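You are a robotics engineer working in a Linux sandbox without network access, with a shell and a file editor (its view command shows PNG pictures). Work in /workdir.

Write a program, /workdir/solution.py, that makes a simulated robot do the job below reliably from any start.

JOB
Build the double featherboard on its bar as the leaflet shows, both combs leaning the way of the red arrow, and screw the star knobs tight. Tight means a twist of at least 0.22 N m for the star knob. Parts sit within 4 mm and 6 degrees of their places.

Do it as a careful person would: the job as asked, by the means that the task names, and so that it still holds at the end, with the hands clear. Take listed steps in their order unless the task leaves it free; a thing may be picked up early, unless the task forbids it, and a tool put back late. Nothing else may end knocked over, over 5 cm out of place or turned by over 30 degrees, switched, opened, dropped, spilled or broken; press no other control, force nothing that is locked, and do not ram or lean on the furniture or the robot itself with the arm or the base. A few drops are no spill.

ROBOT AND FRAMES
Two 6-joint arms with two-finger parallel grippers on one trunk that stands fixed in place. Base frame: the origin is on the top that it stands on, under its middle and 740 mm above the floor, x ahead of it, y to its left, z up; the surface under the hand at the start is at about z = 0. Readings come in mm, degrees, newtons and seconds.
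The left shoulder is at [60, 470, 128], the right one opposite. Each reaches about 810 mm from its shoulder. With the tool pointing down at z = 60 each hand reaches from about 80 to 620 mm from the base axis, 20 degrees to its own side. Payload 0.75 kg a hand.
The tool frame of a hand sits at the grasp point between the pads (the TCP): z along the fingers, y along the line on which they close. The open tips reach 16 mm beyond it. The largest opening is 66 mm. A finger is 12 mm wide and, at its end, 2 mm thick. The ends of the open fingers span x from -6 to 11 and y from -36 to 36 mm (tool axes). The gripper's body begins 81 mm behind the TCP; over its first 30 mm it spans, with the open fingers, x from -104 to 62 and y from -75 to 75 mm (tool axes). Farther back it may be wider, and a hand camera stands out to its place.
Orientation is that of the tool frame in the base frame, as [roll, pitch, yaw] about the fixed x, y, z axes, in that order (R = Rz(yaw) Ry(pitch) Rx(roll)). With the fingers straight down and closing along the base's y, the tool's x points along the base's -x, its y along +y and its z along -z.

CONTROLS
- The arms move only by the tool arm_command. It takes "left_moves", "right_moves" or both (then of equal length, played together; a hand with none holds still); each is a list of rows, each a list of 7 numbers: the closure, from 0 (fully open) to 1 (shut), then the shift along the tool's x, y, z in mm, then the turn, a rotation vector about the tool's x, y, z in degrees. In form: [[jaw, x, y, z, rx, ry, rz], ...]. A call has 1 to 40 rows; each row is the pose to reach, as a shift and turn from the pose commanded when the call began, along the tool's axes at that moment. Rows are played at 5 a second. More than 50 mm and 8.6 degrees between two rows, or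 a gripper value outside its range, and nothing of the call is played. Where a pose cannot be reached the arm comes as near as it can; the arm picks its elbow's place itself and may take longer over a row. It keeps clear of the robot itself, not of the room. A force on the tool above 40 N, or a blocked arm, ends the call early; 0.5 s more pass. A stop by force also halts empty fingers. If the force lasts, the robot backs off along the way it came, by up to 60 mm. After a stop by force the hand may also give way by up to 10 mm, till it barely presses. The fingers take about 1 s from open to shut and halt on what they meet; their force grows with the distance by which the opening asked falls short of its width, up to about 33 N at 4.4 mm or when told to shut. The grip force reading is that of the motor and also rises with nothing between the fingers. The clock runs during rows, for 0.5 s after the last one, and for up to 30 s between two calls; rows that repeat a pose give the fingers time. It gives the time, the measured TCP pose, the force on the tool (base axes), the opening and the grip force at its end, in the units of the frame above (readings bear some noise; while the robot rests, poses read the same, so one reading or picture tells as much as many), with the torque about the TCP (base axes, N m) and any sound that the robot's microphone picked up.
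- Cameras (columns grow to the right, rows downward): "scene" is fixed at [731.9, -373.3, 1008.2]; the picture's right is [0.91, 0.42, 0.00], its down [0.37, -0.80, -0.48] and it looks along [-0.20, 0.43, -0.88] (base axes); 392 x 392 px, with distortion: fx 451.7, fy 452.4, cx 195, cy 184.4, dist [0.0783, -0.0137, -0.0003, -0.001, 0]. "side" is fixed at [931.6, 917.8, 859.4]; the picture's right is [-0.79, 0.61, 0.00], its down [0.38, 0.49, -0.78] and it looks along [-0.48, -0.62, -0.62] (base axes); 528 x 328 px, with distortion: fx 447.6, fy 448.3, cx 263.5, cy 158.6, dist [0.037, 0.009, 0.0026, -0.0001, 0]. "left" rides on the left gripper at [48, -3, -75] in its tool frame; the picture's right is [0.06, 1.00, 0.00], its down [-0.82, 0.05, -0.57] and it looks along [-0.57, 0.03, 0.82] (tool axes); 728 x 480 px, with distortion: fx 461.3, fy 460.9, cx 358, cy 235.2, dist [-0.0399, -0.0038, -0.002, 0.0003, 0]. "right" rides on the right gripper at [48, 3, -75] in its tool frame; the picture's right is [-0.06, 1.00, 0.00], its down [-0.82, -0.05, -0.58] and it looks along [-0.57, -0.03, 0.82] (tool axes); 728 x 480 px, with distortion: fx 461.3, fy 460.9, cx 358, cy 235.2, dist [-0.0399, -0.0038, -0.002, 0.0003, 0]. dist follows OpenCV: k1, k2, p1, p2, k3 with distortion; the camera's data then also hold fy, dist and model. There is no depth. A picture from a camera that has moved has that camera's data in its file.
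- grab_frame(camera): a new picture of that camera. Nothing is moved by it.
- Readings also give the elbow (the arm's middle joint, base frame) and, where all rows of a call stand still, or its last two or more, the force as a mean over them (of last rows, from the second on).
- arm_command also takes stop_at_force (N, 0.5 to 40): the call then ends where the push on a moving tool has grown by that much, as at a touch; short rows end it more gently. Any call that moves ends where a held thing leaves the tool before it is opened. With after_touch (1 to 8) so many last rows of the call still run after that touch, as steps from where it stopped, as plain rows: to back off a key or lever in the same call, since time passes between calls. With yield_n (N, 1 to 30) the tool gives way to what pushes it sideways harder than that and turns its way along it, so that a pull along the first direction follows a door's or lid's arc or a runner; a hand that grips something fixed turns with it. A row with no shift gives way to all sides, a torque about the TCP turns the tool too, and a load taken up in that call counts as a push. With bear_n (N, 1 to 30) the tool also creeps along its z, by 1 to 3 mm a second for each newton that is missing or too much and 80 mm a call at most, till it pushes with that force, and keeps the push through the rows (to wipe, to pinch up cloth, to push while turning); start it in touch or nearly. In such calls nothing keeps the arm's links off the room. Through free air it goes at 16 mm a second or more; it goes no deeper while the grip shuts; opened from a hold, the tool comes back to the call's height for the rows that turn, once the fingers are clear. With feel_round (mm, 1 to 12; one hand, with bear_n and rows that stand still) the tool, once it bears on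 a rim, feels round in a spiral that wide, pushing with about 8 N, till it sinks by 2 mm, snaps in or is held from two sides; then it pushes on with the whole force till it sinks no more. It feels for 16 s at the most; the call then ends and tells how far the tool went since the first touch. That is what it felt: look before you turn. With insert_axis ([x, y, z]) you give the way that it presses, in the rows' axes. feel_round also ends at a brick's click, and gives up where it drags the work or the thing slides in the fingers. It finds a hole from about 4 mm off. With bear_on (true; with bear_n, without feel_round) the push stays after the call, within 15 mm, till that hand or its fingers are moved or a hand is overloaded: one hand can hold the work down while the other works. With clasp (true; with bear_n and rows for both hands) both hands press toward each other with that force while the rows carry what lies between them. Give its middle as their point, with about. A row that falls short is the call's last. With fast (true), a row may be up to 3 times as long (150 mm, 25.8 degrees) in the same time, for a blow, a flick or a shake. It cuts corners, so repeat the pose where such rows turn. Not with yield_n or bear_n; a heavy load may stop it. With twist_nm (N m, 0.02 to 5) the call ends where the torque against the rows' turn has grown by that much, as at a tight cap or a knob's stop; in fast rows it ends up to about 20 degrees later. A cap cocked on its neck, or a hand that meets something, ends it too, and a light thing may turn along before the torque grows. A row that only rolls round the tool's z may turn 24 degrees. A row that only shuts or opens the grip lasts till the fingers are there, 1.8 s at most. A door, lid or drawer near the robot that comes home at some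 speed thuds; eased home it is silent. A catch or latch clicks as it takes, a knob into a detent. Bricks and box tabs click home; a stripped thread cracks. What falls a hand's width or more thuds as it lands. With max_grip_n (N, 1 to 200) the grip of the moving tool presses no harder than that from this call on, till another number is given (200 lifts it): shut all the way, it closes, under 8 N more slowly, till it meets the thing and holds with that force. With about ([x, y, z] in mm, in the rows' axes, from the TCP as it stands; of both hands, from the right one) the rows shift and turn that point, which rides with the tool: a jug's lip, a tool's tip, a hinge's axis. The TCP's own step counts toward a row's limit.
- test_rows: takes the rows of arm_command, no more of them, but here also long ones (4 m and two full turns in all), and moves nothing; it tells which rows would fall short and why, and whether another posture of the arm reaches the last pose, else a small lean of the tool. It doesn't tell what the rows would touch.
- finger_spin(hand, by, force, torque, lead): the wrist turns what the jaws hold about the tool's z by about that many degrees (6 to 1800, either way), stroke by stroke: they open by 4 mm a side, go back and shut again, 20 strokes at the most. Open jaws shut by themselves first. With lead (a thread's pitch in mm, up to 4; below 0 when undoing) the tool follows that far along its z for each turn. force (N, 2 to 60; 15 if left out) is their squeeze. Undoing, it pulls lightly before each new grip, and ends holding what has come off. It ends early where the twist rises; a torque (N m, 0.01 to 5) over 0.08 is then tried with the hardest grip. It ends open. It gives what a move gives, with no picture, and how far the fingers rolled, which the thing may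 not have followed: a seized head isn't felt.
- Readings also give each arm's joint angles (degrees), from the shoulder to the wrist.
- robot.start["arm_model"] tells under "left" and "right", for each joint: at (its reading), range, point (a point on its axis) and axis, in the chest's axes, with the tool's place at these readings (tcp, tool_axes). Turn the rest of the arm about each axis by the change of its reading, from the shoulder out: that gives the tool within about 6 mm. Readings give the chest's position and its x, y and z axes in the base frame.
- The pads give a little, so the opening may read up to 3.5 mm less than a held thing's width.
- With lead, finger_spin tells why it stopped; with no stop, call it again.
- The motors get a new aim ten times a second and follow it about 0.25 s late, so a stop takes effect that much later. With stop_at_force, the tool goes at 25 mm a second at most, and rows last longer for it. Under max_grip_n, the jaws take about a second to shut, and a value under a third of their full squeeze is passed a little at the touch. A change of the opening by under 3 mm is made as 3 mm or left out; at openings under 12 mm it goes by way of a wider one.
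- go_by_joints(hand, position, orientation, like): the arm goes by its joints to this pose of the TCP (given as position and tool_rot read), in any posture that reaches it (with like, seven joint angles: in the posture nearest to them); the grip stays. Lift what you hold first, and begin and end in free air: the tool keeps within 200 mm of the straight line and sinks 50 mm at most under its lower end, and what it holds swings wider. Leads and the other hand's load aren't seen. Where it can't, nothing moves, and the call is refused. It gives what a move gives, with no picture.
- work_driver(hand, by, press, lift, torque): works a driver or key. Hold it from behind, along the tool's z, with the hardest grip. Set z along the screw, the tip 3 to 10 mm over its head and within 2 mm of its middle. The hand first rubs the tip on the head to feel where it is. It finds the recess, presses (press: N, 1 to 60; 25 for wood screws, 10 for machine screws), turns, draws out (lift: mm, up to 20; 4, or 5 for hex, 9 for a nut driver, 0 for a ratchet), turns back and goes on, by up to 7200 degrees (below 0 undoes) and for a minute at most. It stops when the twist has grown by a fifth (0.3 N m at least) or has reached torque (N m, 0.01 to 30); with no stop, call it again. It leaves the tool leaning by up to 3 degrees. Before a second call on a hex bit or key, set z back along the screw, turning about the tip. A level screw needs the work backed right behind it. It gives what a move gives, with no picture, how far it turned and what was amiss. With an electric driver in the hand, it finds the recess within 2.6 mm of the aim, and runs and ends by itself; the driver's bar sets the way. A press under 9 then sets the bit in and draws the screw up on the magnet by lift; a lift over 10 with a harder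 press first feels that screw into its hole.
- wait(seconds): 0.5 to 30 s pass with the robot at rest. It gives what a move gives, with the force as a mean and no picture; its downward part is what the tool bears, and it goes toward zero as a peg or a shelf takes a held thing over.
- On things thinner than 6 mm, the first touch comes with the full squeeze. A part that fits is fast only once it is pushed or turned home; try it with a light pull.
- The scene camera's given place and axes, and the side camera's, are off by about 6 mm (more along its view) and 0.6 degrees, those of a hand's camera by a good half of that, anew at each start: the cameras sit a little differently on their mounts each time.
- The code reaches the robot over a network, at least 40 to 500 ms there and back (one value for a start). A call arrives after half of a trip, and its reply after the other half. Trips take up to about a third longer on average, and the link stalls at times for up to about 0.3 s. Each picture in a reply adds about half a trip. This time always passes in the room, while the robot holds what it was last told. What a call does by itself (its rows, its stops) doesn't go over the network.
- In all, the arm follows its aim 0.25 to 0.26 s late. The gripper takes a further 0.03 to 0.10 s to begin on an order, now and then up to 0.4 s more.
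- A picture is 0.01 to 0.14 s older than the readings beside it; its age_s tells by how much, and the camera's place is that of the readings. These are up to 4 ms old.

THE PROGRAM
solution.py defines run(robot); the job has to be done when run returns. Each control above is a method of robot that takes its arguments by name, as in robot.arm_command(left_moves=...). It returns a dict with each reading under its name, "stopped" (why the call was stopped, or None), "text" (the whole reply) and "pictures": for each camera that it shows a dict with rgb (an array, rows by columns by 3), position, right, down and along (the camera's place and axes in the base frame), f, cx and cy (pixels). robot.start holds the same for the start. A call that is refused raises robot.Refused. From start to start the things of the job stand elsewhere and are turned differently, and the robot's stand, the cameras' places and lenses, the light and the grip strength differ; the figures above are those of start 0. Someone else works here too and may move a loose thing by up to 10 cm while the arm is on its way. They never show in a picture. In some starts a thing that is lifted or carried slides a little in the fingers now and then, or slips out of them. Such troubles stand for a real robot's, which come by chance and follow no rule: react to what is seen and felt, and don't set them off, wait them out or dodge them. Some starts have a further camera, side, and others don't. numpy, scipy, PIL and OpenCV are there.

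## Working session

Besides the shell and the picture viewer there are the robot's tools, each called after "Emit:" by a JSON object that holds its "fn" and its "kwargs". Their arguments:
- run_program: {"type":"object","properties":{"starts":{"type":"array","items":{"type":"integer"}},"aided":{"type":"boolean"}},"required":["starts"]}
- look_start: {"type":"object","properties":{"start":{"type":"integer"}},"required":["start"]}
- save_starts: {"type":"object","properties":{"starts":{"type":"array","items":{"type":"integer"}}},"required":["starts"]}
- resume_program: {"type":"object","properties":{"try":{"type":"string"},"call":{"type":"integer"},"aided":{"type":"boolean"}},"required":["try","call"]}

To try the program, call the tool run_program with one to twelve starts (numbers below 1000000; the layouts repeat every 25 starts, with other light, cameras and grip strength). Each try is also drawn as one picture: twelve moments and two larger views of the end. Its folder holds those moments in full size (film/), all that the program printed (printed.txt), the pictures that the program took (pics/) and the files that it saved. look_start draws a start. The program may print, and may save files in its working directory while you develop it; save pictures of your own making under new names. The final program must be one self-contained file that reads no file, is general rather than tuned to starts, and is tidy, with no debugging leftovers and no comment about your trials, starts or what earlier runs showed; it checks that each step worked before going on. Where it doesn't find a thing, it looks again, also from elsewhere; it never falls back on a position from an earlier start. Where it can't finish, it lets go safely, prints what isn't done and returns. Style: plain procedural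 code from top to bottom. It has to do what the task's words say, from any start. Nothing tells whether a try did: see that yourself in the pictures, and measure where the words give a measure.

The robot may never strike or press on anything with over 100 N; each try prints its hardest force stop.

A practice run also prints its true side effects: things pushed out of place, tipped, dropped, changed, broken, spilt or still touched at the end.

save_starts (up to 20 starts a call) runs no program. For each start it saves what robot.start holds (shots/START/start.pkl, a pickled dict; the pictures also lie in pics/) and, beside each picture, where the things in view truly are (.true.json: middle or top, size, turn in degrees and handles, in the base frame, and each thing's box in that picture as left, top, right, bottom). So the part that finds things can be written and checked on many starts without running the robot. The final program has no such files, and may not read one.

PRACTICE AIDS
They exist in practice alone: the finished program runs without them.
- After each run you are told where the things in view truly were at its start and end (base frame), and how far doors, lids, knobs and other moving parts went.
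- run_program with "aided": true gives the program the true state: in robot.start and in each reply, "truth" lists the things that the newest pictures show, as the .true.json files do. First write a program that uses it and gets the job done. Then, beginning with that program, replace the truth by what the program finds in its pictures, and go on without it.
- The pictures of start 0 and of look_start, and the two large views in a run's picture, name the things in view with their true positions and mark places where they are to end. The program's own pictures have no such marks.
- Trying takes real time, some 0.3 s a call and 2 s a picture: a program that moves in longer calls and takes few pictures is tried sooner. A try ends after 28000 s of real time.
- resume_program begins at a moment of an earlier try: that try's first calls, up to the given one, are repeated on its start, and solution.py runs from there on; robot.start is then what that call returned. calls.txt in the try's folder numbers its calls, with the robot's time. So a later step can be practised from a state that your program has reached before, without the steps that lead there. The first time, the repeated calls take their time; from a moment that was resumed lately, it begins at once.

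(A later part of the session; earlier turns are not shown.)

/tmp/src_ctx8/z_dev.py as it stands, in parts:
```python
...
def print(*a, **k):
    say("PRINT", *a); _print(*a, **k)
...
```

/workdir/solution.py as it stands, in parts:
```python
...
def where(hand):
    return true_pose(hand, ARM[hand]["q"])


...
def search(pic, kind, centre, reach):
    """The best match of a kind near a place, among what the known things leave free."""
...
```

Emit:
{"fn": "run_program", "kwargs": {"starts": [235,236,237,238,239,240,241,242,243,244,245,246]}}

```text
start 235: the program ran to its end; ended at 1790 s after 909 calls; force stops 0; side effects: none; picture: runs/044_start235/film.png
truly, at the start (base frame, mm): ash featherboard middle [409.0, -226.0, 18.0], turned -69.0 degrees; ash featherboard middle [467.0, 232.0, 18.0], turned 92.0 degrees; walnut spacer middle [535.0, -265.0, 18.0], turned -102.0 degrees; thick brass washer middle [580.0, -215.0, 21.0], turned 90.0 degrees; walnut spacer middle [531.0, 285.0, 18.0], turned -73.0 degrees; thick brass washer middle [580.0, 305.0, 21.0], turned 90.0 degrees; star knob middle [671.0, 8.0, 20.0], turned 129.0 degrees; star knob middle [677.0, -60.0, 20.0], turned 56.0 degrees; featherboard leaflet middle [217.0, 113.0, 133.0], turned 77.0 degrees; mitre slot bar middle [505.0, 45.0, 49.0], turned 90.0 degrees; featherboard kit board middle [550.0, 45.0, 12.0], turned 90.0 degrees
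truly, at the end (base frame, mm): ash featherboard middle [500.0, 45.0, 63.0], turned 89.0 degrees; ash featherboard middle [499.0, 44.0, 27.0], turned 89.0 degrees; walnut spacer middle [505.0, -1.0, 45.0], turned -88.0 degrees; thick brass washer middle [506.0, -1.0, 74.0], turned 104.0 degrees; walnut spacer middle [506.0, 89.0, 45.0], turned -103.0 degrees; thick brass washer middle [505.0, 89.0, 74.0], turned 61.0 degrees; star knob middle [505.0, 91.0, 86.0], turned 91.0 degrees; star knob middle [506.0, 0.0, 86.0], turned 32.0 degrees
The featherboard is built and both knobs are tight.

start 236: the program ran to its end; ended at 1790 s after 948 calls; force stops 0; side effects: none; picture: runs/044_start236/film.png
truly, at the start (base frame, mm): ash featherboard middle [463.0, -241.0, 18.0], turned 71.0 degrees; ash featherboard middle [437.0, 328.0, 18.0], turned -151.0 degrees; walnut spacer middle [602.0, -276.0, 18.0], turned -52.0 degrees; thick brass washer middle [580.0, -215.0, 21.0], turned 90.0 degrees; walnut spacer middle [580.0, 256.0, 18.0], turned 50.0 degrees; thick brass washer middle [580.0, 305.0, 21.0], turned 90.0 degrees; star knob middle [705.0, 139.0, 20.0], turned -39.0 degrees; star knob middle [681.0, 307.0, 20.0], turned -98.0 degrees; featherboard leaflet middle [214.0, 4.0, 133.0], turned 85.0 degrees; mitre slot bar middle [505.0, 45.0, 49.0], turned 90.0 degrees; featherboard kit board middle [550.0, 45.0, 12.0], turned 90.0 degrees
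truly, at the end (base frame, mm): ash featherboard middle [500.0, 45.0, 63.0], turned 90.0 degrees; ash featherboard middle [497.0, 45.0, 27.0], turned 90.0 degrees; walnut spacer middle [505.0, 0.0, 45.0], turned -22.0 degrees; thick brass washer middle [506.0, 0.0, 74.0], turned 114.0 degrees; walnut spacer middle [505.0, 90.0, 45.0], turned 3.0 degrees; thick brass washer middle [505.0, 91.0, 74.0], turned 120.0 degrees; star knob middle [505.0, -1.0, 86.0], turned -84.0 degrees; star knob middle [504.0, 90.0, 86.0], turned -176.0 degrees
Trouble: the left arm was stopped: stopped in row 15 (left hand): the held thing left the tool; the commanded pose is now the measured one
The featherboard is built and both knobs are tight.

start 237: the program ran to its end; ended at 1471 s after 913 calls; force stops 0; side effects: none; picture: runs/044_start237/film.png
truly, at the start (base frame, mm): ash featherboard middle [367.0, -188.0, 18.0], turned -94.0 degrees; ash featherboard middle [388.0, 363.0, 18.0], turned -57.0 degrees; walnut spacer middle [460.0, -134.0, 18.0], turned 63.0 degrees; thick brass washer middle [530.0, -165.0, 21.0], turned 90.0 degrees; walnut spacer middle [480.0, 341.0, 18.0], turned 10.0 degrees; thick brass washer middle [530.0, 355.0, 21.0], turned 90.0 degrees; star knob middle [666.0, 78.0, 20.0], turned -108.0 degrees; star knob middle [626.0, 384.0, 20.0], turned 24.0 degrees; featherboard leaflet middle [179.0, 77.0, 133.0], turned 96.0 degrees; mitre slot bar middle [455.0, 95.0, 49.0], turned 90.0 degrees; featherboard kit board middle [500.0, 95.0, 12.0], turned 90.0 degrees
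truly, at the end (base frame, mm): ash featherboard middle [449.0, 97.0, 63.0], turned 89.0 degrees; ash featherboard middle [448.0, 97.0, 27.0], turned 90.0 degrees; walnut spacer middle [455.0, 51.0, 45.0], turned 61.0 degrees; thick brass washer middle [455.0, 51.0, 74.0], turned 103.0 degrees; walnut spacer middle [456.0, 141.0, 45.0], turned -19.0 degrees; thick brass washer middle [456.0, 141.0, 74.0], turned 59.0 degrees; star knob middle [454.0, 50.0, 86.0], turned -165.0 degrees; star knob middle [456.0, 139.0, 86.0], turned -56.0 degrees
The featherboard is built and both knobs are tight.

start 238: the program ran to its end; ended at 1632 s after 1030 calls; force stops 0; side effects: none; picture: runs/044_start238/film.png
truly, at the start (base frame, mm): ash featherboard middle [397.0, -167.0, 18.0], turned -168.0 degrees; ash featherboard middle [381.0, 371.0, 18.0], turned -169.0 degrees; walnut spacer middle [515.0, -90.0, 18.0], turned 90.0 degrees; thick brass washer middle [530.0, -165.0, 21.0], turned 90.0 degrees; walnut spacer middle [536.0, 314.0, 18.0], turned 173.0 degrees; thick brass washer middle [530.0, 355.0, 21.0], turned 90.0 degrees; star knob middle [581.0, -6.0, 20.0], turned -14.0 degrees; star knob middle [591.0, 57.0, 20.0], turned 21.0 degrees; featherboard leaflet middle [166.0, 111.0, 133.0], turned 91.0 degrees; mitre slot bar middle [455.0, 95.0, 49.0], turned 90.0 degrees; featherboard kit board middle [500.0, 95.0, 12.0], turned 90.0 degrees
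truly, at the end (base frame, mm): ash featherboard middle [449.0, 95.0, 63.0], turned 92.0 degrees; ash featherboard middle [448.0, 95.0, 27.0], turned 90.0 degrees; walnut spacer middle [456.0, 50.0, 45.0], turned 93.0 degrees; thick brass washer middle [456.0, 50.0, 74.0], turned 107.0 degrees; walnut spacer middle [456.0, 139.0, 45.0], turned 148.0 degrees; thick brass washer middle [456.0, 139.0, 74.0], turned 61.0 degrees; star knob middle [456.0, 48.0, 86.0], turned -41.0 degrees; star knob middle [457.0, 139.0, 86.0], turned -19.0 degrees
Trouble: a comb does not sit in its place
The featherboard is built and both knobs are tight.

start 239: the program ran to its end; ended at 1581 s after 920 calls; force stops 0; side effects: none; picture: runs/044_start239/film.png
truly, at the start (base frame, mm): ash featherboard middle [436.0, -158.0, 18.0], turned 159.0 degrees; ash featherboard middle [471.0, 264.0, 18.0], turned -120.0 degrees; walnut spacer middle [542.0, -172.0, 18.0], turned 0.0 degrees; thick brass washer middle [580.0, -215.0, 21.0], turned 90.0 degrees; walnut spacer middle [575.0, 230.0, 18.0], turned 90.0 degrees; thick brass washer middle [580.0, 305.0, 21.0], turned 90.0 degrees; star knob middle [677.0, -204.0, 20.0], turned 7.0 degrees; star knob middle [677.0, -32.0, 20.0], turned 0.0 degrees; featherboard leaflet middle [239.0, 140.0, 133.0], turned 86.0 degrees; mitre slot bar middle [505.0, 45.0, 49.0], turned 90.0 degrees; featherboard kit board middle [550.0, 45.0, 12.0], turned 90.0 degrees
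truly, at the end (base frame, mm): ash featherboard middle [498.0, 46.0, 63.0], turned 89.0 degrees; ash featherboard middle [498.0, 46.0, 27.0], turned 90.0 degrees; walnut spacer middle [506.0, 0.0, 45.0], turned 60.0 degrees; thick brass washer middle [506.0, 0.0, 74.0], turned 105.0 degrees; walnut spacer middle [506.0, 90.0, 45.0], turned 75.0 degrees; thick brass washer middle [506.0, 90.0, 74.0], turned 59.0 degrees; star knob middle [506.0, -1.0, 86.0], turned -6.0 degrees; star knob middle [507.0, 89.0, 86.0], turned -4.0 degrees
The featherboard is built and both knobs are tight.

start 240: the program ran to its end; ended at 1629 s after 890 calls; force stops 0; side effects: none; picture: runs/044_start240/film.png
truly, at the start (base frame, mm): ash featherboard middle [470.0, -344.0, 18.0], turned -46.0 degrees; ash featherboard middle [408.0, 156.0, 18.0], turned 67.0 degrees; walnut spacer middle [429.0, -243.0, 18.0], turned 2.0 degrees; thick brass washer middle [580.0, -315.0, 21.0], turned 90.0 degrees; walnut spacer middle [536.0, 183.0, 18.0], turned 7.0 degrees; thick brass washer middle [580.0, 205.0, 21.0], turned 90.0 degrees; star knob middle [705.0, -132.0, 20.0], turned 39.0 degrees; star knob middle [551.0, 281.0, 20.0], turned -107.0 degrees; featherboard leaflet middle [206.0, -86.0, 133.0], turned 79.0 degrees; mitre slot bar middle [505.0, -55.0, 49.0], turned 90.0 degrees; featherboard kit board middle [550.0, -55.0, 12.0], turned 90.0 degrees
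truly, at the end (base frame, mm): ash featherboard middle [499.0, -54.0, 27.0], turned 90.0 degrees; ash featherboard middle [500.0, -55.0, 63.0], turned 90.0 degrees; walnut spacer middle [505.0, -100.0, 45.0], turned 16.0 degrees; thick brass washer middle [505.0, -100.0, 74.0], turned 118.0 degrees; walnut spacer middle [505.0, -10.0, 45.0], turned -8.0 degrees; thick brass washer middle [506.0, -10.0, 74.0], turned 73.0 degrees; star knob middle [506.0, -100.0, 86.0], turned 32.0 degrees; star knob middle [504.0, -11.0, 86.0], turned -163.0 degrees
The featherboard is built and both knobs are tight.

start 241: the program ran to its end; ended at 1543 s after 971 calls; force stops 0; side effects: none; picture: runs/044_start241/film.png
truly, at the start (base frame, mm): ash featherboard middle [422.0, -209.0, 18.0], turned 12.0 degrees; ash featherboard middle [449.0, 330.0, 18.0], turned 77.0 degrees; walnut spacer middle [545.0, -98.0, 18.0], turned 68.0 degrees; thick brass washer middle [530.0, -165.0, 21.0], turned 90.0 degrees; walnut spacer middle [549.0, 287.0, 18.0], turned -40.0 degrees; thick brass washer middle [530.0, 355.0, 21.0], turned 90.0 degrees; star knob middle [510.0, 214.0, 20.0], turned -121.0 degrees; star knob middle [652.0, 225.0, 20.0], turned -90.0 degrees; featherboard leaflet middle [192.0, 73.0, 133.0], turned 85.0 degrees; mitre slot bar middle [455.0, 95.0, 49.0], turned 90.0 degrees; featherboard kit board middle [500.0, 95.0, 12.0], turned 90.0 degrees
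truly, at the end (base frame, mm): ash featherboard middle [448.0, 95.0, 63.0], turned 88.0 degrees; ash featherboard middle [449.0, 94.0, 27.0], turned 90.0 degrees; walnut spacer middle [455.0, 49.0, 45.0], turned 99.0 degrees; thick brass washer middle [456.0, 49.0, 74.0], turned 119.0 degrees; walnut spacer middle [455.0, 139.0, 45.0], turned -59.0 degrees; thick brass washer middle [456.0, 138.0, 74.0], turned 60.0 degrees; star knob middle [455.0, 137.0, 86.0], turned -98.0 degrees; star knob middle [455.0, 48.0, 86.0], turned -128.0 degrees
The featherboard is built and both knobs are tight.

start 242: the program ran to its end; ended at 1709 s after 1001 calls; force stops 0; side effects: none; picture: runs/044_start242/film.png
truly, at the start (base frame, mm): ash featherboard middle [458.0, -205.0, 18.0], turned 94.0 degrees; ash featherboard middle [462.0, 299.0, 18.0], turned -93.0 degrees; walnut spacer middle [527.0, -203.0, 18.0], turned 76.0 degrees; thick brass washer middle [580.0, -215.0, 21.0], turned 90.0 degrees; walnut spacer middle [530.0, 269.0, 18.0], turned 166.0 degrees; thick brass washer middle [580.0, 305.0, 21.0], turned 90.0 degrees; star knob middle [565.0, -130.0, 20.0], turned 13.0 degrees; star knob middle [669.0, 67.0, 20.0], turned 97.0 degrees; featherboard leaflet middle [225.0, 4.0, 133.0], turned 82.0 degrees; mitre slot bar middle [505.0, 45.0, 49.0], turned 90.0 degrees; featherboard kit board middle [550.0, 45.0, 12.0], turned 90.0 degrees
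truly, at the end (base frame, mm): ash featherboard middle [500.0, 46.0, 27.0], turned 89.0 degrees; ash featherboard middle [498.0, 46.0, 63.0], turned 89.0 degrees; walnut spacer middle [505.0, 1.0, 45.0], turned 90.0 degrees; thick brass washer middle [505.0, 0.0, 74.0], turned 103.0 degrees; walnut spacer middle [505.0, 90.0, 45.0], turned 177.0 degrees; thick brass washer middle [506.0, 90.0, 74.0], turned 59.0 degrees; star knob middle [506.0, 0.0, 86.0], turned -4.0 degrees; star knob middle [506.0, 91.0, 86.0], turned 50.0 degrees
Trouble: the right arm was stopped: stopped in row 5 (right hand): the held thing left the tool; the commanded pose is now the measured one
The featherboard is built and both knobs are tight.

start 243: the program ran to its end; ended at 1730 s after 939 calls; force stops 0; side effects: none; picture: runs/044_start243/film.png
truly, at the start (base frame, mm): ash featherboard middle [362.0, -163.0, 18.0], turned 81.0 degrees; ash featherboard middle [365.0, 281.0, 18.0], turned -100.0 degrees; walnut spacer middle [518.0, -118.0, 18.0], turned 4.0 degrees; thick brass washer middle [530.0, -165.0, 21.0], turned 90.0 degrees; walnut spacer middle [525.0, 280.0, 18.0], turned 90.0 degrees; thick brass washer middle [530.0, 355.0, 21.0], turned 90.0 degrees; star knob middle [607.0, 213.0, 20.0], turned -36.0 degrees; star knob middle [650.0, 136.0, 20.0], turned -87.0 degrees; featherboard leaflet middle [175.0, 95.0, 133.0], turned 85.0 degrees; mitre slot bar middle [455.0, 95.0, 49.0], turned 90.0 degrees; featherboard kit board middle [500.0, 95.0, 12.0], turned 90.0 degrees
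truly, at the end (base frame, mm): ash featherboard middle [450.0, 93.0, 63.0], turned 90.0 degrees; ash featherboard middle [448.0, 93.0, 27.0], turned 89.0 degrees; walnut spacer middle [455.0, 48.0, 45.0], turned -37.0 degrees; thick brass washer middle [456.0, 48.0, 74.0], turned 112.0 degrees; walnut spacer middle [456.0, 138.0, 45.0], turned 59.0 degrees; thick brass washer middle [455.0, 138.0, 74.0], turned 59.0 degrees; star knob middle [455.0, 137.0, 86.0], turned -93.0 degrees; star knob middle [455.0, 47.0, 86.0], turned -129.0 degrees
Trouble: the right arm was stopped: stopped in row 15 (right hand): the held thing left the tool; the commanded pose is now the measured one
The featherboard is built and both knobs are tight.

start 244: the program ran to its end; ended at 1769 s after 885 calls; force stops 0; side effects: none; picture: runs/044_start244/film.png
truly, at the start (base frame, mm): ash featherboard middle [466.0, -274.0, 18.0], turned 1.0 degrees; ash featherboard middle [431.0, 252.0, 18.0], turned 59.0 degrees; walnut spacer middle [451.0, -214.0, 18.0], turned -162.0 degrees; thick brass washer middle [580.0, -215.0, 21.0], turned 90.0 degrees; walnut spacer middle [533.0, 255.0, 18.0], turned -123.0 degrees; thick brass washer middle [580.0, 305.0, 21.0], turned 90.0 degrees; star knob middle [642.0, -11.0, 20.0], turned 133.0 degrees; star knob middle [635.0, 72.0, 20.0], turned -159.0 degrees; featherboard leaflet middle [206.0, 37.0, 133.0], turned 83.0 degrees; mitre slot bar middle [505.0, 45.0, 49.0], turned 90.0 degrees; featherboard kit board middle [550.0, 45.0, 12.0], turned 90.0 degrees
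truly, at the end (base frame, mm): ash featherboard middle [499.0, 45.0, 63.0], turned 92.0 degrees; ash featherboard middle [498.0, 45.0, 27.0], turned 90.0 degrees; walnut spacer middle [505.0, 0.0, 45.0], turned -41.0 degrees; thick brass washer middle [506.0, -1.0, 74.0], turned 112.0 degrees; walnut spacer middle [506.0, 89.0, 45.0], turned -136.0 degrees; thick brass washer middle [506.0, 90.0, 74.0], turned 108.0 degrees; star knob middle [505.0, 1.0, 86.0], turned 103.0 degrees; star knob middle [504.0, 90.0, 86.0], turned 161.0 degrees
The featherboard is built and both knobs are tight.

start 245: the program ran to its end; ended at 1627 s after 922 calls; force stops 0; side effects: none; picture: runs/044_start245/film.png
truly, at the start (base frame, mm): ash featherboard middle [359.0, -223.0, 18.0], turned 33.0 degrees; ash featherboard middle [387.0, 306.0, 18.0], turned 148.0 degrees; walnut spacer middle [482.0, -172.0, 18.0], turned -137.0 degrees; thick brass washer middle [530.0, -165.0, 21.0], turned 90.0 degrees; walnut spacer middle [536.0, 405.0, 18.0], turned -171.0 degrees; thick brass washer middle [530.0, 355.0, 21.0], turned 90.0 degrees; star knob middle [656.0, -6.0, 20.0], turned 168.0 degrees; star knob middle [660.0, 269.0, 20.0], turned -154.0 degrees; featherboard leaflet middle [164.0, 15.0, 133.0], turned 90.0 degrees; mitre slot bar middle [455.0, 95.0, 49.0], turned 90.0 degrees; featherboard kit board middle [500.0, 95.0, 12.0], turned 90.0 degrees
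truly, at the end (base frame, mm): ash featherboard middle [447.0, 94.0, 63.0], turned 90.0 degrees; ash featherboard middle [450.0, 94.0, 27.0], turned 90.0 degrees; walnut spacer middle [455.0, 49.0, 45.0], turned -118.0 degrees; thick brass washer middle [455.0, 48.0, 74.0], turned 103.0 degrees; walnut spacer middle [456.0, 138.0, 45.0], turned 159.0 degrees; thick brass washer middle [456.0, 138.0, 74.0], turned 54.0 degrees; star knob middle [454.0, 139.0, 86.0], turned 159.0 degrees; star knob middle [454.0, 49.0, 86.0], turned 161.0 degrees
The featherboard is built and both knobs are tight.

start 246: the program ran to its end; ended at 1450 s after 872 calls; force stops 0; side effects: none; picture: runs/044_start246/film.png
truly, at the start (base frame, mm): ash featherboard middle [444.0, -150.0, 18.0], turned 90.0 degrees; ash featherboard middle [468.0, 330.0, 18.0], turned 99.0 degrees; walnut spacer middle [541.0, -165.0, 18.0], turned 25.0 degrees; thick brass washer middle [580.0, -215.0, 21.0], turned 90.0 degrees; walnut spacer middle [538.0, 303.0, 18.0], turned 178.0 degrees; thick brass washer middle [580.0, 305.0, 21.0], turned 90.0 degrees; star knob middle [650.0, 51.0, 20.0], turned -30.0 degrees; star knob middle [656.0, 151.0, 20.0], turned -62.0 degrees; featherboard leaflet middle [212.0, 14.0, 133.0], turned 99.0 degrees; mitre slot bar middle [505.0, 45.0, 49.0], turned 90.0 degrees; featherboard kit board middle [550.0, 45.0, 12.0], turned 90.0 degrees
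truly, at the end (base frame, mm): ash featherboard middle [500.0, 46.0, 63.0], turned 90.0 degrees; ash featherboard middle [500.0, 46.0, 27.0], turned 90.0 degrees; walnut spacer middle [505.0, 1.0, 45.0], turned 40.0 degrees; thick brass washer middle [506.0, 0.0, 74.0], turned 107.0 degrees; walnut spacer middle [505.0, 90.0, 45.0], turned 149.0 degrees; thick brass washer middle [506.0, 90.0, 74.0], turned 61.0 degrees; star knob middle [506.0, -1.0, 86.0], turned -56.0 degrees; star knob middle [505.0, 89.0, 86.0], turned -105.0 degrees
Trouble: a comb does not sit in its place
The featherboard is built and both knobs are tight.
```

```bash
cd /workdir && for s in 238 246; do ls runs/044_start$s/pics | grep png | sort -n | sed 's/.png//; s/_left/l/; s/_right/r/' | awk -F'[^0-9]' '$1>95 && $1<440' | tr '\n' ' '; echo; echo; done; cat tools/mont.py | head -20
```

```text
101l 118l 124l 129l 145l 156l 164l 170l 173l 176l 180l 195l 200l 205l 215l 221l 228r 244r 248r 253r 264r 271r 275r 290r 295r 307r 315l 331l 336l 341l 357l 372l 388l 404l 419l 431l 437l 

098l 101l 105l 121l 127l 132l 139l 146l 150l 166l 170l 175l 184l 190l 198r 214r 219r 224r 234r 242r 247r 263r 270r 275r 285r 293r 300l 303l 319l 323l 328l 336l 343l 346l 353r 368r 372r 377r 387r 393r 400l 415l 419l 425l 433l 439l 

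import sys, cv2, numpy as np
def mont(files, cols, out, scale=1.0, labels=None):
    ims=[]
    for i,f in enumerate(files):
        im=cv2.imread(f) if isinstance(f,str) else f
        im=cv2.resize(im,None,fx=scale,fy=scale,interpolation=cv2.INTER_CUBIC if scale>1 else cv2.INTER_AREA)
        if labels: cv2.putText(im,str(labels[i]),(3,14),0,0.5,(0,0,255),1)
        ims.append(im)
    h=max(i.shape[0] for i in ims); w=max(i.shape[1] for i in ims)
    rows=(len(ims)+cols-1)//cols
    M=np.zeros((rows*h,cols*w,3),np.uint8)
    for k,im in enumerate(ims):
        M[(k//cols)*h:(k//cols)*h+im.shape[0],(k%cols)*w:(k%cols)*w+im.shape[1]]=im
    cv2.imwrite(out,M)
if __name__=='__main__':
    out,cols,scale=sys.argv[1],int(sys.argv[2]),float(sys.argv[3])
    fs=sys.argv[4:]
    mont(fs,cols,out,scale,[f.split('/')[-1] if 'shots' not in f else f.split('/')[1] for f in fs])
```

```bash
cd /workdir && A=runs/044_start238/pics; B=runs/044_start246/pics; python3 tools/mont.py view/sit.png 4 0.42 $A/156_left.png $A/164_left.png $A/170_left.png $A/173_left.png $B/275_right.png $B/285_right.png $B/293_right.png $B/300_left.png $B/139_left.png $B/146_left.png $B/336_left.png $B/343_left.png; ls runs/044_start246/pics | grep png | sort -n | sed 's/.png//; s/_left/l/; s/_right/r/' | awk -F'[^0-9]' '$1>=440 && $1<520' | tr '\n' ' '
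```

```text
443l 493l 
```

View /workdir/view/sit.png

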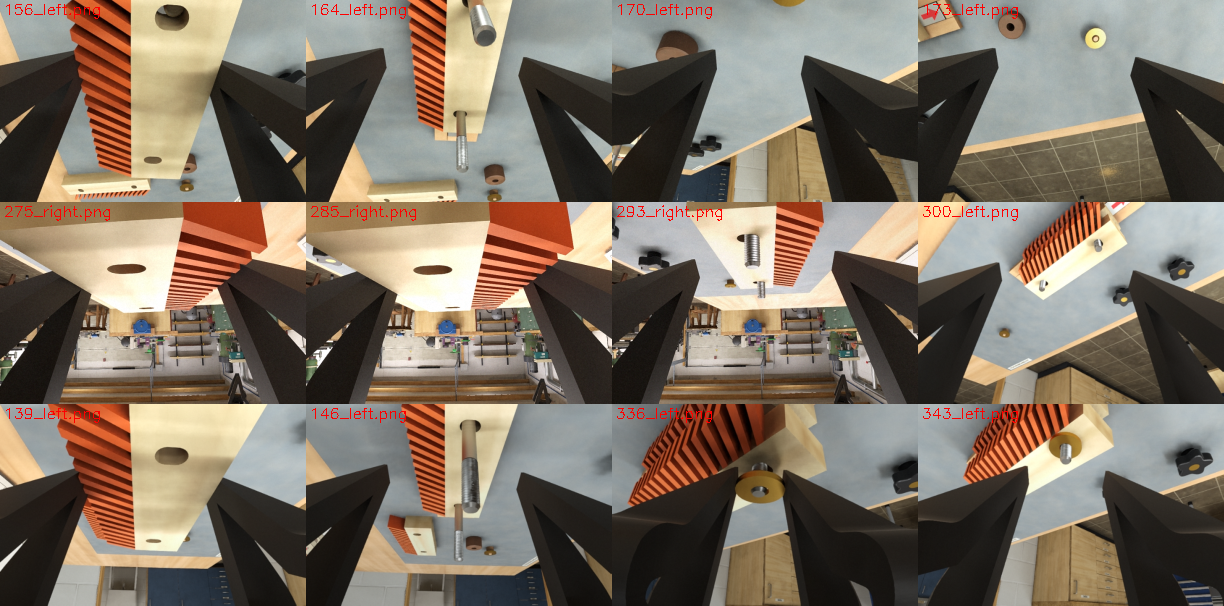

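```bash
cd /workdir && grep -c NOTFITTED runs/03[2349]_start*/log.txt runs/04[23]_start*/log.txt | grep -v ":0"; grep -h "FITTED comb" runs/03[2349]_start*/log.txt runs/04[23]_start*/log.txt | grep -v NOT | python3 -c "
import sys,re,numpy as np
np.set_printoptions(precision=2,suppress=True)
E=np.array([[float(x) for x in re.search(r'\[(.*?)\]',l).group(1).split()] for l in sys.stdin]); E[:,1]-=6.8; E[:,2]-=np.where(E[:,2]>30,45.6,9.6); print(len(E),'sd',E.std(0),'max',abs(E).max(0)); print(np.sort(abs(E).max(1))[-12:])"; sed -n '/^def sits/,/^def move_part/p' solution.py | head -16; sed -n 270,300p runs/044_start238/calls.txt | grep grab | tr '\n' ' '
```

```text
runs/032_start12/log.txt:1
runs/032_start20/log.txt:1
runs/032_start21/log.txt:1
runs/032_start22/log.txt:1
runs/032_start24/log.txt:1
runs/033_start101/log.txt:2
runs/033_start103/log.txt:1
runs/034_start112/log.txt:2
runs/034_start114/log.txt:1
runs/034_start115/log.txt:6
runs/039_start155/log.txt:1
runs/042_start161/log.txt:5
runs/042_start164/log.txt:2
runs/042_start185/log.txt:3
runs/043_start158/log.txt:2
runs/043_start164/log.txt:2
119 sd [0.6  1.31 0.08] max [1.33 2.57 0.36]
[2.05 2.06 2.06 2.06 2.11 2.12 2.15 2.16 2.19 2.22 2.31 2.57]
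def sits(robot, kind, place, height, yaw=0, hand=None):
    """Whether the pictures show a part in this place, where the map then holds it."""
    P = to_bar(frame((*place[:2, 3], height), (0, 0, yaw)))
    sigma = [0.6, 1.2, 0.3, 0.2, 0.2, 1.5] if kind == "comb" else [0.5, 0.5, 1, 0.5, 0.5, 4 if hand else 20]
    thing = add(kind, P, sigma)
    thing["place"] = place
    seen = hand and shows(look(robot, hand), thing) or visit(robot, thing)
    if seen and np.abs(gap_between(P, thing["pose"])[:3]).max() < 3:
        return True
    forget(thing)
    return False


def move_part(robot, kind, places, height):
270 483.0 s grab_frame 277 513.8 s grab_frame 292 528.4 s grab_frame 297 538.3 s grab_frame 
```

```bash
cd /workdir; cmp solution.py /tmp/solution_v044.py && echo same; wc -l solution.py; python3 -c "import ast;ast.parse(open('solution.py').read());print('ok')"; grep -n -i -E "truth|open\(|pickle|\.json|imwrite|imread" solution.py | head; ls runs | tail -5
```

```text
same
1686 solution.py
ok
044_start242
044_start243
044_start244
044_start245
044_start246
```

Emit:
{"fn": "run_program", "kwargs": {"starts": [247,248,249,250,251,252,253,254,255,256,257,258], "aided": false}}

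```text
start 247: the program ran to its end; ended at 1807 s after 1016 calls; force stops 0; side effects: none; picture: runs/045_start247/film.png
truly, at the start (base frame, mm): ash featherboard middle [412.0, -268.0, 18.0], turned 173.0 degrees; ash featherboard middle [444.0, 367.0, 18.0], turned -8.0 degrees; walnut spacer middle [535.0, -215.0, 18.0], turned -30.0 degrees; thick brass washer middle [580.0, -215.0, 21.0], turned 90.0 degrees; walnut spacer middle [526.0, 246.0, 18.0], turned 155.0 degrees; thick brass washer middle [580.0, 305.0, 21.0], turned 90.0 degrees; star knob middle [549.0, -308.0, 20.0], turned -101.0 degrees; star knob middle [677.0, 64.0, 20.0], turned 163.0 degrees; featherboard leaflet middle [232.0, 28.0, 133.0], turned 82.0 degrees; mitre slot bar middle [505.0, 45.0, 49.0], turned 90.0 degrees; featherboard kit board middle [550.0, 45.0, 12.0], turned 90.0 degrees
truly, at the end (base frame, mm): ash featherboard middle [496.0, 45.0, 27.0], turned 90.0 degrees; ash featherboard middle [500.0, 46.0, 63.0], turned 90.0 degrees; walnut spacer middle [505.0, 0.0, 45.0], turned -16.0 degrees; thick brass washer middle [506.0, 0.0, 74.0], turned 86.0 degrees; walnut spacer middle [505.0, 90.0, 45.0], turned 156.0 degrees; thick brass washer middle [506.0, 90.0, 74.0], turned 60.0 degrees; star knob middle [504.0, -1.0, 86.0], turned -125.0 degrees; star knob middle [505.0, 92.0, 86.0], turned 120.0 degrees
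The featherboard is built and both knobs are tight.

start 248: the program ran to its end; ended at 1675 s after 927 calls; force stops 0; side effects: none; picture: runs/045_start248/film.png
truly, at the start (base frame, mm): ash featherboard middle [437.0, -178.0, 18.0], turned -121.0 degrees; ash featherboard middle [434.0, 245.0, 18.0], turned 81.0 degrees; walnut spacer middle [537.0, -214.0, 18.0], turned -23.0 degrees; thick brass washer middle [580.0, -215.0, 21.0], turned 90.0 degrees; walnut spacer middle [528.0, 235.0, 18.0], turned -145.0 degrees; thick brass washer middle [580.0, 305.0, 21.0], turned 90.0 degrees; star knob middle [658.0, -230.0, 20.0], turned -13.0 degrees; star knob middle [716.0, 221.0, 20.0], turned 46.0 degrees; featherboard leaflet middle [202.0, 3.0, 133.0], turned 95.0 degrees; mitre slot bar middle [505.0, 45.0, 49.0], turned 90.0 degrees; featherboard kit board middle [550.0, 45.0, 12.0], turned 90.0 degrees
truly, at the end (base frame, mm): ash featherboard middle [500.0, 47.0, 63.0], turned 90.0 degrees; ash featherboard middle [497.0, 47.0, 27.0], turned 90.0 degrees; walnut spacer middle [505.0, 1.0, 45.0], turned -5.0 degrees; thick brass washer middle [505.0, 1.0, 74.0], turned 104.0 degrees; walnut spacer middle [505.0, 91.0, 45.0], turned -145.0 degrees; thick brass washer middle [505.0, 91.0, 74.0], turned 75.0 degrees; star knob middle [506.0, 0.0, 86.0], turned -6.0 degrees; star knob middle [506.0, 90.0, 86.0], turned -22.0 degrees
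The featherboard is built and both knobs are tight.

start 249: the program ran to its end; ended at 1484 s after 922 calls; force stops 0; side effects: none; picture: runs/045_start249/film.png
truly, at the start (base frame, mm): ash featherboard middle [386.0, -197.0, 18.0], turned 171.0 degrees; ash featherboard middle [363.0, 400.0, 18.0], turned -87.0 degrees; walnut spacer middle [502.0, -115.0, 18.0], turned 131.0 degrees; thick brass washer middle [530.0, -165.0, 21.0], turned 90.0 degrees; walnut spacer middle [499.0, 294.0, 18.0], turned 100.0 degrees; thick brass washer middle [530.0, 355.0, 21.0], turned 90.0 degrees; star knob middle [659.0, -50.0, 20.0], turned 36.0 degrees; star knob middle [647.0, 74.0, 20.0], turned -36.0 degrees; featherboard leaflet middle [158.0, 76.0, 133.0], turned 90.0 degrees; mitre slot bar middle [455.0, 95.0, 49.0], turned 90.0 degrees; featherboard kit board middle [500.0, 95.0, 12.0], turned 90.0 degrees
truly, at the end (base frame, mm): ash featherboard middle [451.0, 95.0, 63.0], turned 90.0 degrees; ash featherboard middle [450.0, 95.0, 27.0], turned 90.0 degrees; walnut spacer middle [455.0, 49.0, 45.0], turned 129.0 degrees; thick brass washer middle [456.0, 50.0, 74.0], turned 95.0 degrees; walnut spacer middle [456.0, 139.0, 45.0], turned 86.0 degrees; thick brass washer middle [456.0, 139.0, 74.0], turned 60.0 degrees; star knob middle [456.0, 50.0, 86.0], turned 37.0 degrees; star knob middle [456.0, 138.0, 86.0], turned -90.0 degrees
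The featherboard is built and both knobs are tight.

start 250: the program ran to its end; ended at 1446 s after 867 calls; force stops 0; side effects: none; picture: runs/045_start250/film.png
truly, at the start (base frame, mm): ash featherboard middle [372.0, -232.0, 18.0], turned 2.0 degrees; ash featherboard middle [445.0, 324.0, 18.0], turned -75.0 degrees; walnut spacer middle [500.0, -175.0, 18.0], turned 175.0 degrees; thick brass washer middle [530.0, -215.0, 21.0], turned 90.0 degrees; walnut spacer middle [525.0, 230.0, 18.0], turned 90.0 degrees; thick brass washer middle [530.0, 305.0, 21.0], turned 90.0 degrees; star knob middle [583.0, 146.0, 20.0], turned 35.0 degrees; star knob middle [640.0, 219.0, 20.0], turned 154.0 degrees; mitre slot bar middle [455.0, 45.0, 49.0], turned 90.0 degrees; featherboard leaflet middle [185.0, 130.0, 133.0], turned 88.0 degrees; featherboard kit board middle [500.0, 45.0, 12.0], turned 90.0 degrees
truly, at the end (base frame, mm): ash featherboard middle [449.0, 46.0, 63.0], turned 90.0 degrees; ash featherboard middle [450.0, 45.0, 27.0], turned 90.0 degrees; walnut spacer middle [456.0, 0.0, 45.0], turned -171.0 degrees; thick brass washer middle [456.0, 0.0, 74.0], turned 105.0 degrees; walnut spacer middle [456.0, 90.0, 45.0], turned 75.0 degrees; thick brass washer middle [456.0, 90.0, 74.0], turned 60.0 degrees; star knob middle [457.0, 90.0, 86.0], turned -20.0 degrees; star knob middle [455.0, 1.0, 86.0], turned 88.0 degrees
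The featherboard is built and both knobs are tight.

start 251: the program ran to its end; ended at 1840 s after 889 calls; force stops 0; side effects: none; picture: runs/045_start251/film.png
truly, at the start (base frame, mm): ash featherboard middle [456.0, -215.0, 18.0], turned 79.0 degrees; ash featherboard middle [419.0, 342.0, 18.0], turned -114.0 degrees; walnut spacer middle [537.0, -209.0, 18.0], turned 75.0 degrees; thick brass washer middle [580.0, -215.0, 21.0], turned 90.0 degrees; walnut spacer middle [523.0, 286.0, 18.0], turned -174.0 degrees; thick brass washer middle [580.0, 305.0, 21.0], turned 90.0 degrees; star knob middle [640.0, 53.0, 20.0], turned 93.0 degrees; star knob middle [639.0, 167.0, 20.0], turned -44.0 degrees; featherboard leaflet middle [209.0, -16.0, 133.0], turned 95.0 degrees; mitre slot bar middle [505.0, 45.0, 49.0], turned 90.0 degrees; featherboard kit board middle [550.0, 45.0, 12.0], turned 90.0 degrees
truly, at the end (base frame, mm): ash featherboard middle [500.0, 46.0, 63.0], turned 90.0 degrees; ash featherboard middle [497.0, 45.0, 27.0], turned 90.0 degrees; walnut spacer middle [506.0, -1.0, 45.0], turned 81.0 degrees; thick brass washer middle [505.0, 0.0, 74.0], turned 82.0 degrees; walnut spacer middle [506.0, 89.0, 45.0], turned 171.0 degrees; thick brass washer middle [506.0, 90.0, 74.0], turned 49.0 degrees; star knob middle [506.0, 1.0, 86.0], turned 51.0 degrees; star knob middle [506.0, 88.0, 86.0], turned -93.0 degrees
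The featherboard is built and both knobs are tight.

start 252: the program ran to its end; ended at 1572 s after 931 calls; force stops 0; side effects: none; picture: runs/045_start252/film.png
truly, at the start (base frame, mm): ash featherboard middle [448.0, -197.0, 18.0], turned -111.0 degrees; ash featherboard middle [361.0, 404.0, 18.0], turned 37.0 degrees; walnut spacer middle [545.0, -86.0, 18.0], turned 10.0 degrees; thick brass washer middle [530.0, -165.0, 21.0], turned 90.0 degrees; walnut spacer middle [481.0, 343.0, 18.0], turned -97.0 degrees; thick brass washer middle [530.0, 355.0, 21.0], turned 90.0 degrees; star knob middle [635.0, -9.0, 20.0], turned -15.0 degrees; star knob middle [590.0, 401.0, 20.0], turned -49.0 degrees; featherboard leaflet middle [174.0, 70.0, 133.0], turned 92.0 degrees; mitre slot bar middle [455.0, 95.0, 49.0], turned 90.0 degrees; featherboard kit board middle [500.0, 95.0, 12.0], turned 90.0 degrees
truly, at the end (base frame, mm): ash featherboard middle [448.0, 94.0, 63.0], turned 90.0 degrees; ash featherboard middle [449.0, 94.0, 27.0], turned 90.0 degrees; walnut spacer middle [456.0, 48.0, 45.0], turned 25.0 degrees; thick brass washer middle [456.0, 48.0, 74.0], turned 119.0 degrees; walnut spacer middle [456.0, 138.0, 45.0], turned -125.0 degrees; thick brass washer middle [456.0, 138.0, 74.0], turned 60.0 degrees; star knob middle [457.0, 48.0, 86.0], turned -23.0 degrees; star knob middle [455.0, 138.0, 86.0], turned -128.0 degrees
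The featherboard is built and both knobs are tight.

start 253: the program ran to its end; ended at 1571 s after 928 calls; force stops 0; side effects: none; picture: runs/045_start253/film.png
truly, at the start (base frame, mm): ash featherboard middle [450.0, -261.0, 18.0], turned -75.0 degrees; ash featherboard middle [415.0, 318.0, 18.0], turned -163.0 degrees; walnut spacer middle [527.0, -138.0, 18.0], turned -71.0 degrees; thick brass washer middle [580.0, -215.0, 21.0], turned 90.0 degrees; walnut spacer middle [575.0, 230.0, 18.0], turned 90.0 degrees; thick brass washer middle [580.0, 305.0, 21.0], turned 90.0 degrees; star knob middle [562.0, -295.0, 20.0], turned -68.0 degrees; star knob middle [635.0, 154.0, 20.0], turned 166.0 degrees; featherboard leaflet middle [201.0, 60.0, 133.0], turned 94.0 degrees; mitre slot bar middle [505.0, 45.0, 49.0], turned 90.0 degrees; featherboard kit board middle [550.0, 45.0, 12.0], turned 90.0 degrees
truly, at the end (base frame, mm): ash featherboard middle [500.0, 46.0, 63.0], turned 90.0 degrees; ash featherboard middle [498.0, 46.0, 27.0], turned 90.0 degrees; walnut spacer middle [505.0, 1.0, 45.0], turned -57.0 degrees; thick brass washer middle [505.0, 1.0, 74.0], turned 103.0 degrees; walnut spacer middle [505.0, 91.0, 45.0], turned 75.0 degrees; thick brass washer middle [506.0, 91.0, 74.0], turned 60.0 degrees; star knob middle [505.0, -1.0, 86.0], turned -80.0 degrees; star knob middle [505.0, 91.0, 86.0], turned 122.0 degrees
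Trouble: the left arm was stopped: stopped in row 15 (left hand): the held thing left the tool; the commanded pose is now the measured one
The featherboard is built and both knobs are tight.

start 254: the program ran to its end; ended at 1437 s after 863 calls; force stops 0; side effects: none; picture: runs/045_start254/film.png
truly, at the start (base frame, mm): ash featherboard middle [372.0, -214.0, 18.0], turned 82.0 degrees; ash featherboard middle [361.0, 390.0, 18.0], turned 43.0 degrees; walnut spacer middle [510.0, -121.0, 18.0], turned -103.0 degrees; thick brass washer middle [530.0, -165.0, 21.0], turned 90.0 degrees; walnut spacer middle [484.0, 307.0, 18.0], turned -9.0 degrees; thick brass washer middle [530.0, 355.0, 21.0], turned 90.0 degrees; star knob middle [458.0, -251.0, 20.0], turned 65.0 degrees; star knob middle [601.0, 163.0, 20.0], turned -142.0 degrees; featherboard leaflet middle [189.0, 87.0, 133.0], turned 85.0 degrees; mitre slot bar middle [455.0, 95.0, 49.0], turned 90.0 degrees; featherboard kit board middle [500.0, 95.0, 12.0], turned 90.0 degrees
truly, at the end (base frame, mm): ash featherboard middle [450.0, 94.0, 63.0], turned 90.0 degrees; ash featherboard middle [450.0, 94.0, 27.0], turned 90.0 degrees; walnut spacer middle [455.0, 48.0, 45.0], turned -59.0 degrees; thick brass washer middle [456.0, 49.0, 74.0], turned 119.0 degrees; walnut spacer middle [456.0, 139.0, 45.0], turned -39.0 degrees; thick brass washer middle [456.0, 138.0, 74.0], turned 60.0 degrees; star knob middle [454.0, 50.0, 86.0], turned 141.0 degrees; star knob middle [454.0, 140.0, 86.0], turned 161.0 degrees
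The featherboard is built and both knobs are tight.

start 255: the program ran to its end; ended at 1657 s after 1021 calls; force stops 0; side effects: none; picture: runs/045_start255/film.png
truly, at the start (base frame, mm): ash featherboard middle [428.0, -242.0, 18.0], turned 15.0 degrees; ash featherboard middle [426.0, 271.0, 18.0], turned -53.0 degrees; walnut spacer middle [536.0, -140.0, 18.0], turned -41.0 degrees; thick brass washer middle [580.0, -215.0, 21.0], turned 90.0 degrees; walnut spacer middle [528.0, 267.0, 18.0], turned 149.0 degrees; thick brass washer middle [580.0, 305.0, 21.0], turned 90.0 degrees; star knob middle [608.0, -286.0, 20.0], turned 82.0 degrees; star knob middle [651.0, -24.0, 20.0], turned -13.0 degrees; featherboard leaflet middle [227.0, 154.0, 133.0], turned 96.0 degrees; mitre slot bar middle [505.0, 45.0, 49.0], turned 90.0 degrees; featherboard kit board middle [550.0, 45.0, 12.0], turned 90.0 degrees
truly, at the end (base frame, mm): ash featherboard middle [499.0, 45.0, 63.0], turned 91.0 degrees; ash featherboard middle [498.0, 45.0, 27.0], turned 89.0 degrees; walnut spacer middle [505.0, -1.0, 45.0], turned -24.0 degrees; thick brass washer middle [505.0, -1.0, 74.0], turned 106.0 degrees; walnut spacer middle [506.0, 89.0, 45.0], turned 135.0 degrees; thick brass washer middle [506.0, 89.0, 74.0], turned 60.0 degrees; star knob middle [505.0, 1.0, 86.0], turned 69.0 degrees; star knob middle [506.0, 89.0, 86.0], turned -37.0 degrees
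The featherboard is built and both knobs are tight.

start 256: the program ran to its end; ended at 1450 s after 873 calls; force stops 0; side effects: none; picture: runs/045_start256/film.png
truly, at the start (base frame, mm): ash featherboard middle [420.0, -302.0, 18.0], turned -60.0 degrees; ash featherboard middle [369.0, 291.0, 18.0], turned -73.0 degrees; walnut spacer middle [558.0, -313.0, 18.0], turned -18.0 degrees; thick brass washer middle [530.0, -265.0, 21.0], turned 90.0 degrees; walnut spacer middle [483.0, 292.0, 18.0], turned 99.0 degrees; thick brass washer middle [530.0, 255.0, 21.0], turned 90.0 degrees; star knob middle [638.0, -289.0, 20.0], turned -38.0 degrees; star knob middle [557.0, 152.0, 20.0], turned -21.0 degrees; mitre slot bar middle [455.0, -5.0, 49.0], turned 90.0 degrees; featherboard leaflet middle [186.0, -99.0, 133.0], turned 95.0 degrees; featherboard kit board middle [500.0, -5.0, 12.0], turned 90.0 degrees
truly, at the end (base frame, mm): ash featherboard middle [448.0, -4.0, 27.0], turned 91.0 degrees; ash featherboard middle [450.0, -4.0, 63.0], turned 90.0 degrees; walnut spacer middle [455.0, -50.0, 45.0], turned 12.0 degrees; thick brass washer middle [455.0, -50.0, 74.0], turned 119.0 degrees; walnut spacer middle [455.0, 39.0, 45.0], turned 85.0 degrees; thick brass washer middle [455.0, 39.0, 74.0], turned 67.0 degrees; star knob middle [456.0, -51.0, 86.0], turned -39.0 degrees; star knob middle [456.0, 39.0, 86.0], turned -57.0 degrees
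The featherboard is built and both knobs are tight.

start 257: the program ran to its end; ended at 1738 s after 927 calls; force stops 0; side effects: none; picture: runs/045_start257/film.png
truly, at the start (base frame, mm): ash featherboard middle [438.0, -255.0, 18.0], turned -14.0 degrees; ash featherboard middle [476.0, 359.0, 18.0], turned 7.0 degrees; walnut spacer middle [441.0, -145.0, 18.0], turned -31.0 degrees; thick brass washer middle [580.0, -215.0, 21.0], turned 90.0 degrees; walnut spacer middle [599.0, 258.0, 18.0], turned -91.0 degrees; thick brass washer middle [580.0, 305.0, 21.0], turned 90.0 degrees; star knob middle [651.0, 50.0, 20.0], turned 166.0 degrees; star knob middle [622.0, 351.0, 20.0], turned 173.0 degrees; featherboard leaflet middle [210.0, -15.0, 133.0], turned 100.0 degrees; mitre slot bar middle [505.0, 45.0, 49.0], turned 90.0 degrees; featherboard kit board middle [550.0, 45.0, 12.0], turned 90.0 degrees
truly, at the end (base frame, mm): ash featherboard middle [500.0, 46.0, 63.0], turned 91.0 degrees; ash featherboard middle [499.0, 45.0, 27.0], turned 90.0 degrees; walnut spacer middle [506.0, 1.0, 45.0], turned -31.0 degrees; thick brass washer middle [506.0, 0.0, 74.0], turned 105.0 degrees; walnut spacer middle [505.0, 89.0, 45.0], turned -106.0 degrees; thick brass washer middle [506.0, 89.0, 74.0], turned 60.0 degrees; star knob middle [504.0, 0.0, 86.0], turned 161.0 degrees; star knob middle [505.0, 91.0, 86.0], turned 124.0 degrees
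The featherboard is built and both knobs are tight.

start 258: the program ran to its end; ended at 1556 s after 939 calls; force stops 0; side effects: none; picture: runs/045_start258/film.png
truly, at the start (base frame, mm): ash featherboard middle [440.0, -138.0, 18.0], turned -82.0 degrees; ash featherboard middle [433.0, 337.0, 18.0], turned -177.0 degrees; walnut spacer middle [567.0, -272.0, 18.0], turned 83.0 degrees; thick brass washer middle [580.0, -215.0, 21.0], turned 90.0 degrees; walnut spacer middle [436.0, 231.0, 18.0], turned 26.0 degrees; thick brass washer middle [580.0, 305.0, 21.0], turned 90.0 degrees; star knob middle [703.0, -229.0, 20.0], turned 167.0 degrees; star knob middle [713.0, 94.0, 20.0], turned -14.0 degrees; featherboard leaflet middle [248.0, -19.0, 133.0], turned 85.0 degrees; mitre slot bar middle [505.0, 45.0, 49.0], turned 90.0 degrees; featherboard kit board middle [550.0, 45.0, 12.0], turned 90.0 degrees
truly, at the end (base frame, mm): ash featherboard middle [500.0, 47.0, 63.0], turned 90.0 degrees; ash featherboard middle [498.0, 47.0, 27.0], turned 89.0 degrees; walnut spacer middle [505.0, 1.0, 45.0], turned 97.0 degrees; thick brass washer middle [506.0, 1.0, 74.0], turned 105.0 degrees; walnut spacer middle [505.0, 91.0, 45.0], turned 9.0 degrees; thick brass washer middle [506.0, 91.0, 74.0], turned 60.0 degrees; star knob middle [504.0, 1.0, 86.0], turned 180.0 degrees; star knob middle [505.0, 89.0, 86.0], turned -118.0 degrees
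The featherboard is built and both knobs are tight.
```

```bash
cd /workdir; for d in runs/045_start*; do echo "$d: $(tr '\n' '|' < $d/printed.txt | cut -c1-260)"; done; grep -n -i "left the tool" runs/045_start253/calls.txt | cut -c1-260 | head; ls runs/045_start253 runs/045_start253/film; cmp solution.py /tmp/solution_v044.py && echo unchanged
```

```text
runs/045_start247: The featherboard is built and both knobs are tight.|
runs/045_start248: The featherboard is built and both knobs are tight.|
runs/045_start249: The featherboard is built and both knobs are tight.|
runs/045_start250: The featherboard is built and both knobs are tight.|
runs/045_start251: The featherboard is built and both knobs are tight.|
runs/045_start252: The featherboard is built and both knobs are tight.|
runs/045_start253: Trouble: the left arm was stopped: stopped in row 15 (left hand): the held thing left the tool; the commanded pose is now the measured one|The featherboard is built and both knobs are tight.|
runs/045_start254: The featherboard is built and both knobs are tight.|
runs/045_start255: The featherboard is built and both knobs are tight.|
runs/045_start256: The featherboard is built and both knobs are tight.|
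runs/045_start257: The featherboard is built and both knobs are tight.|
runs/045_start258: The featherboard is built and both knobs are tight.|
runs/045_start253:
calls.txt
film
film.png
pics
printed.txt
solution.py

runs/045_start253/film:
00_0s.png
01_54s.png
02_102s.png
03_177s.png
04_258s.png
05_388s.png
06_536s.png
07_784s.png
08_919s.png
09_1136s.png
10_1336s.png
11_1571s.png
unchanged
```

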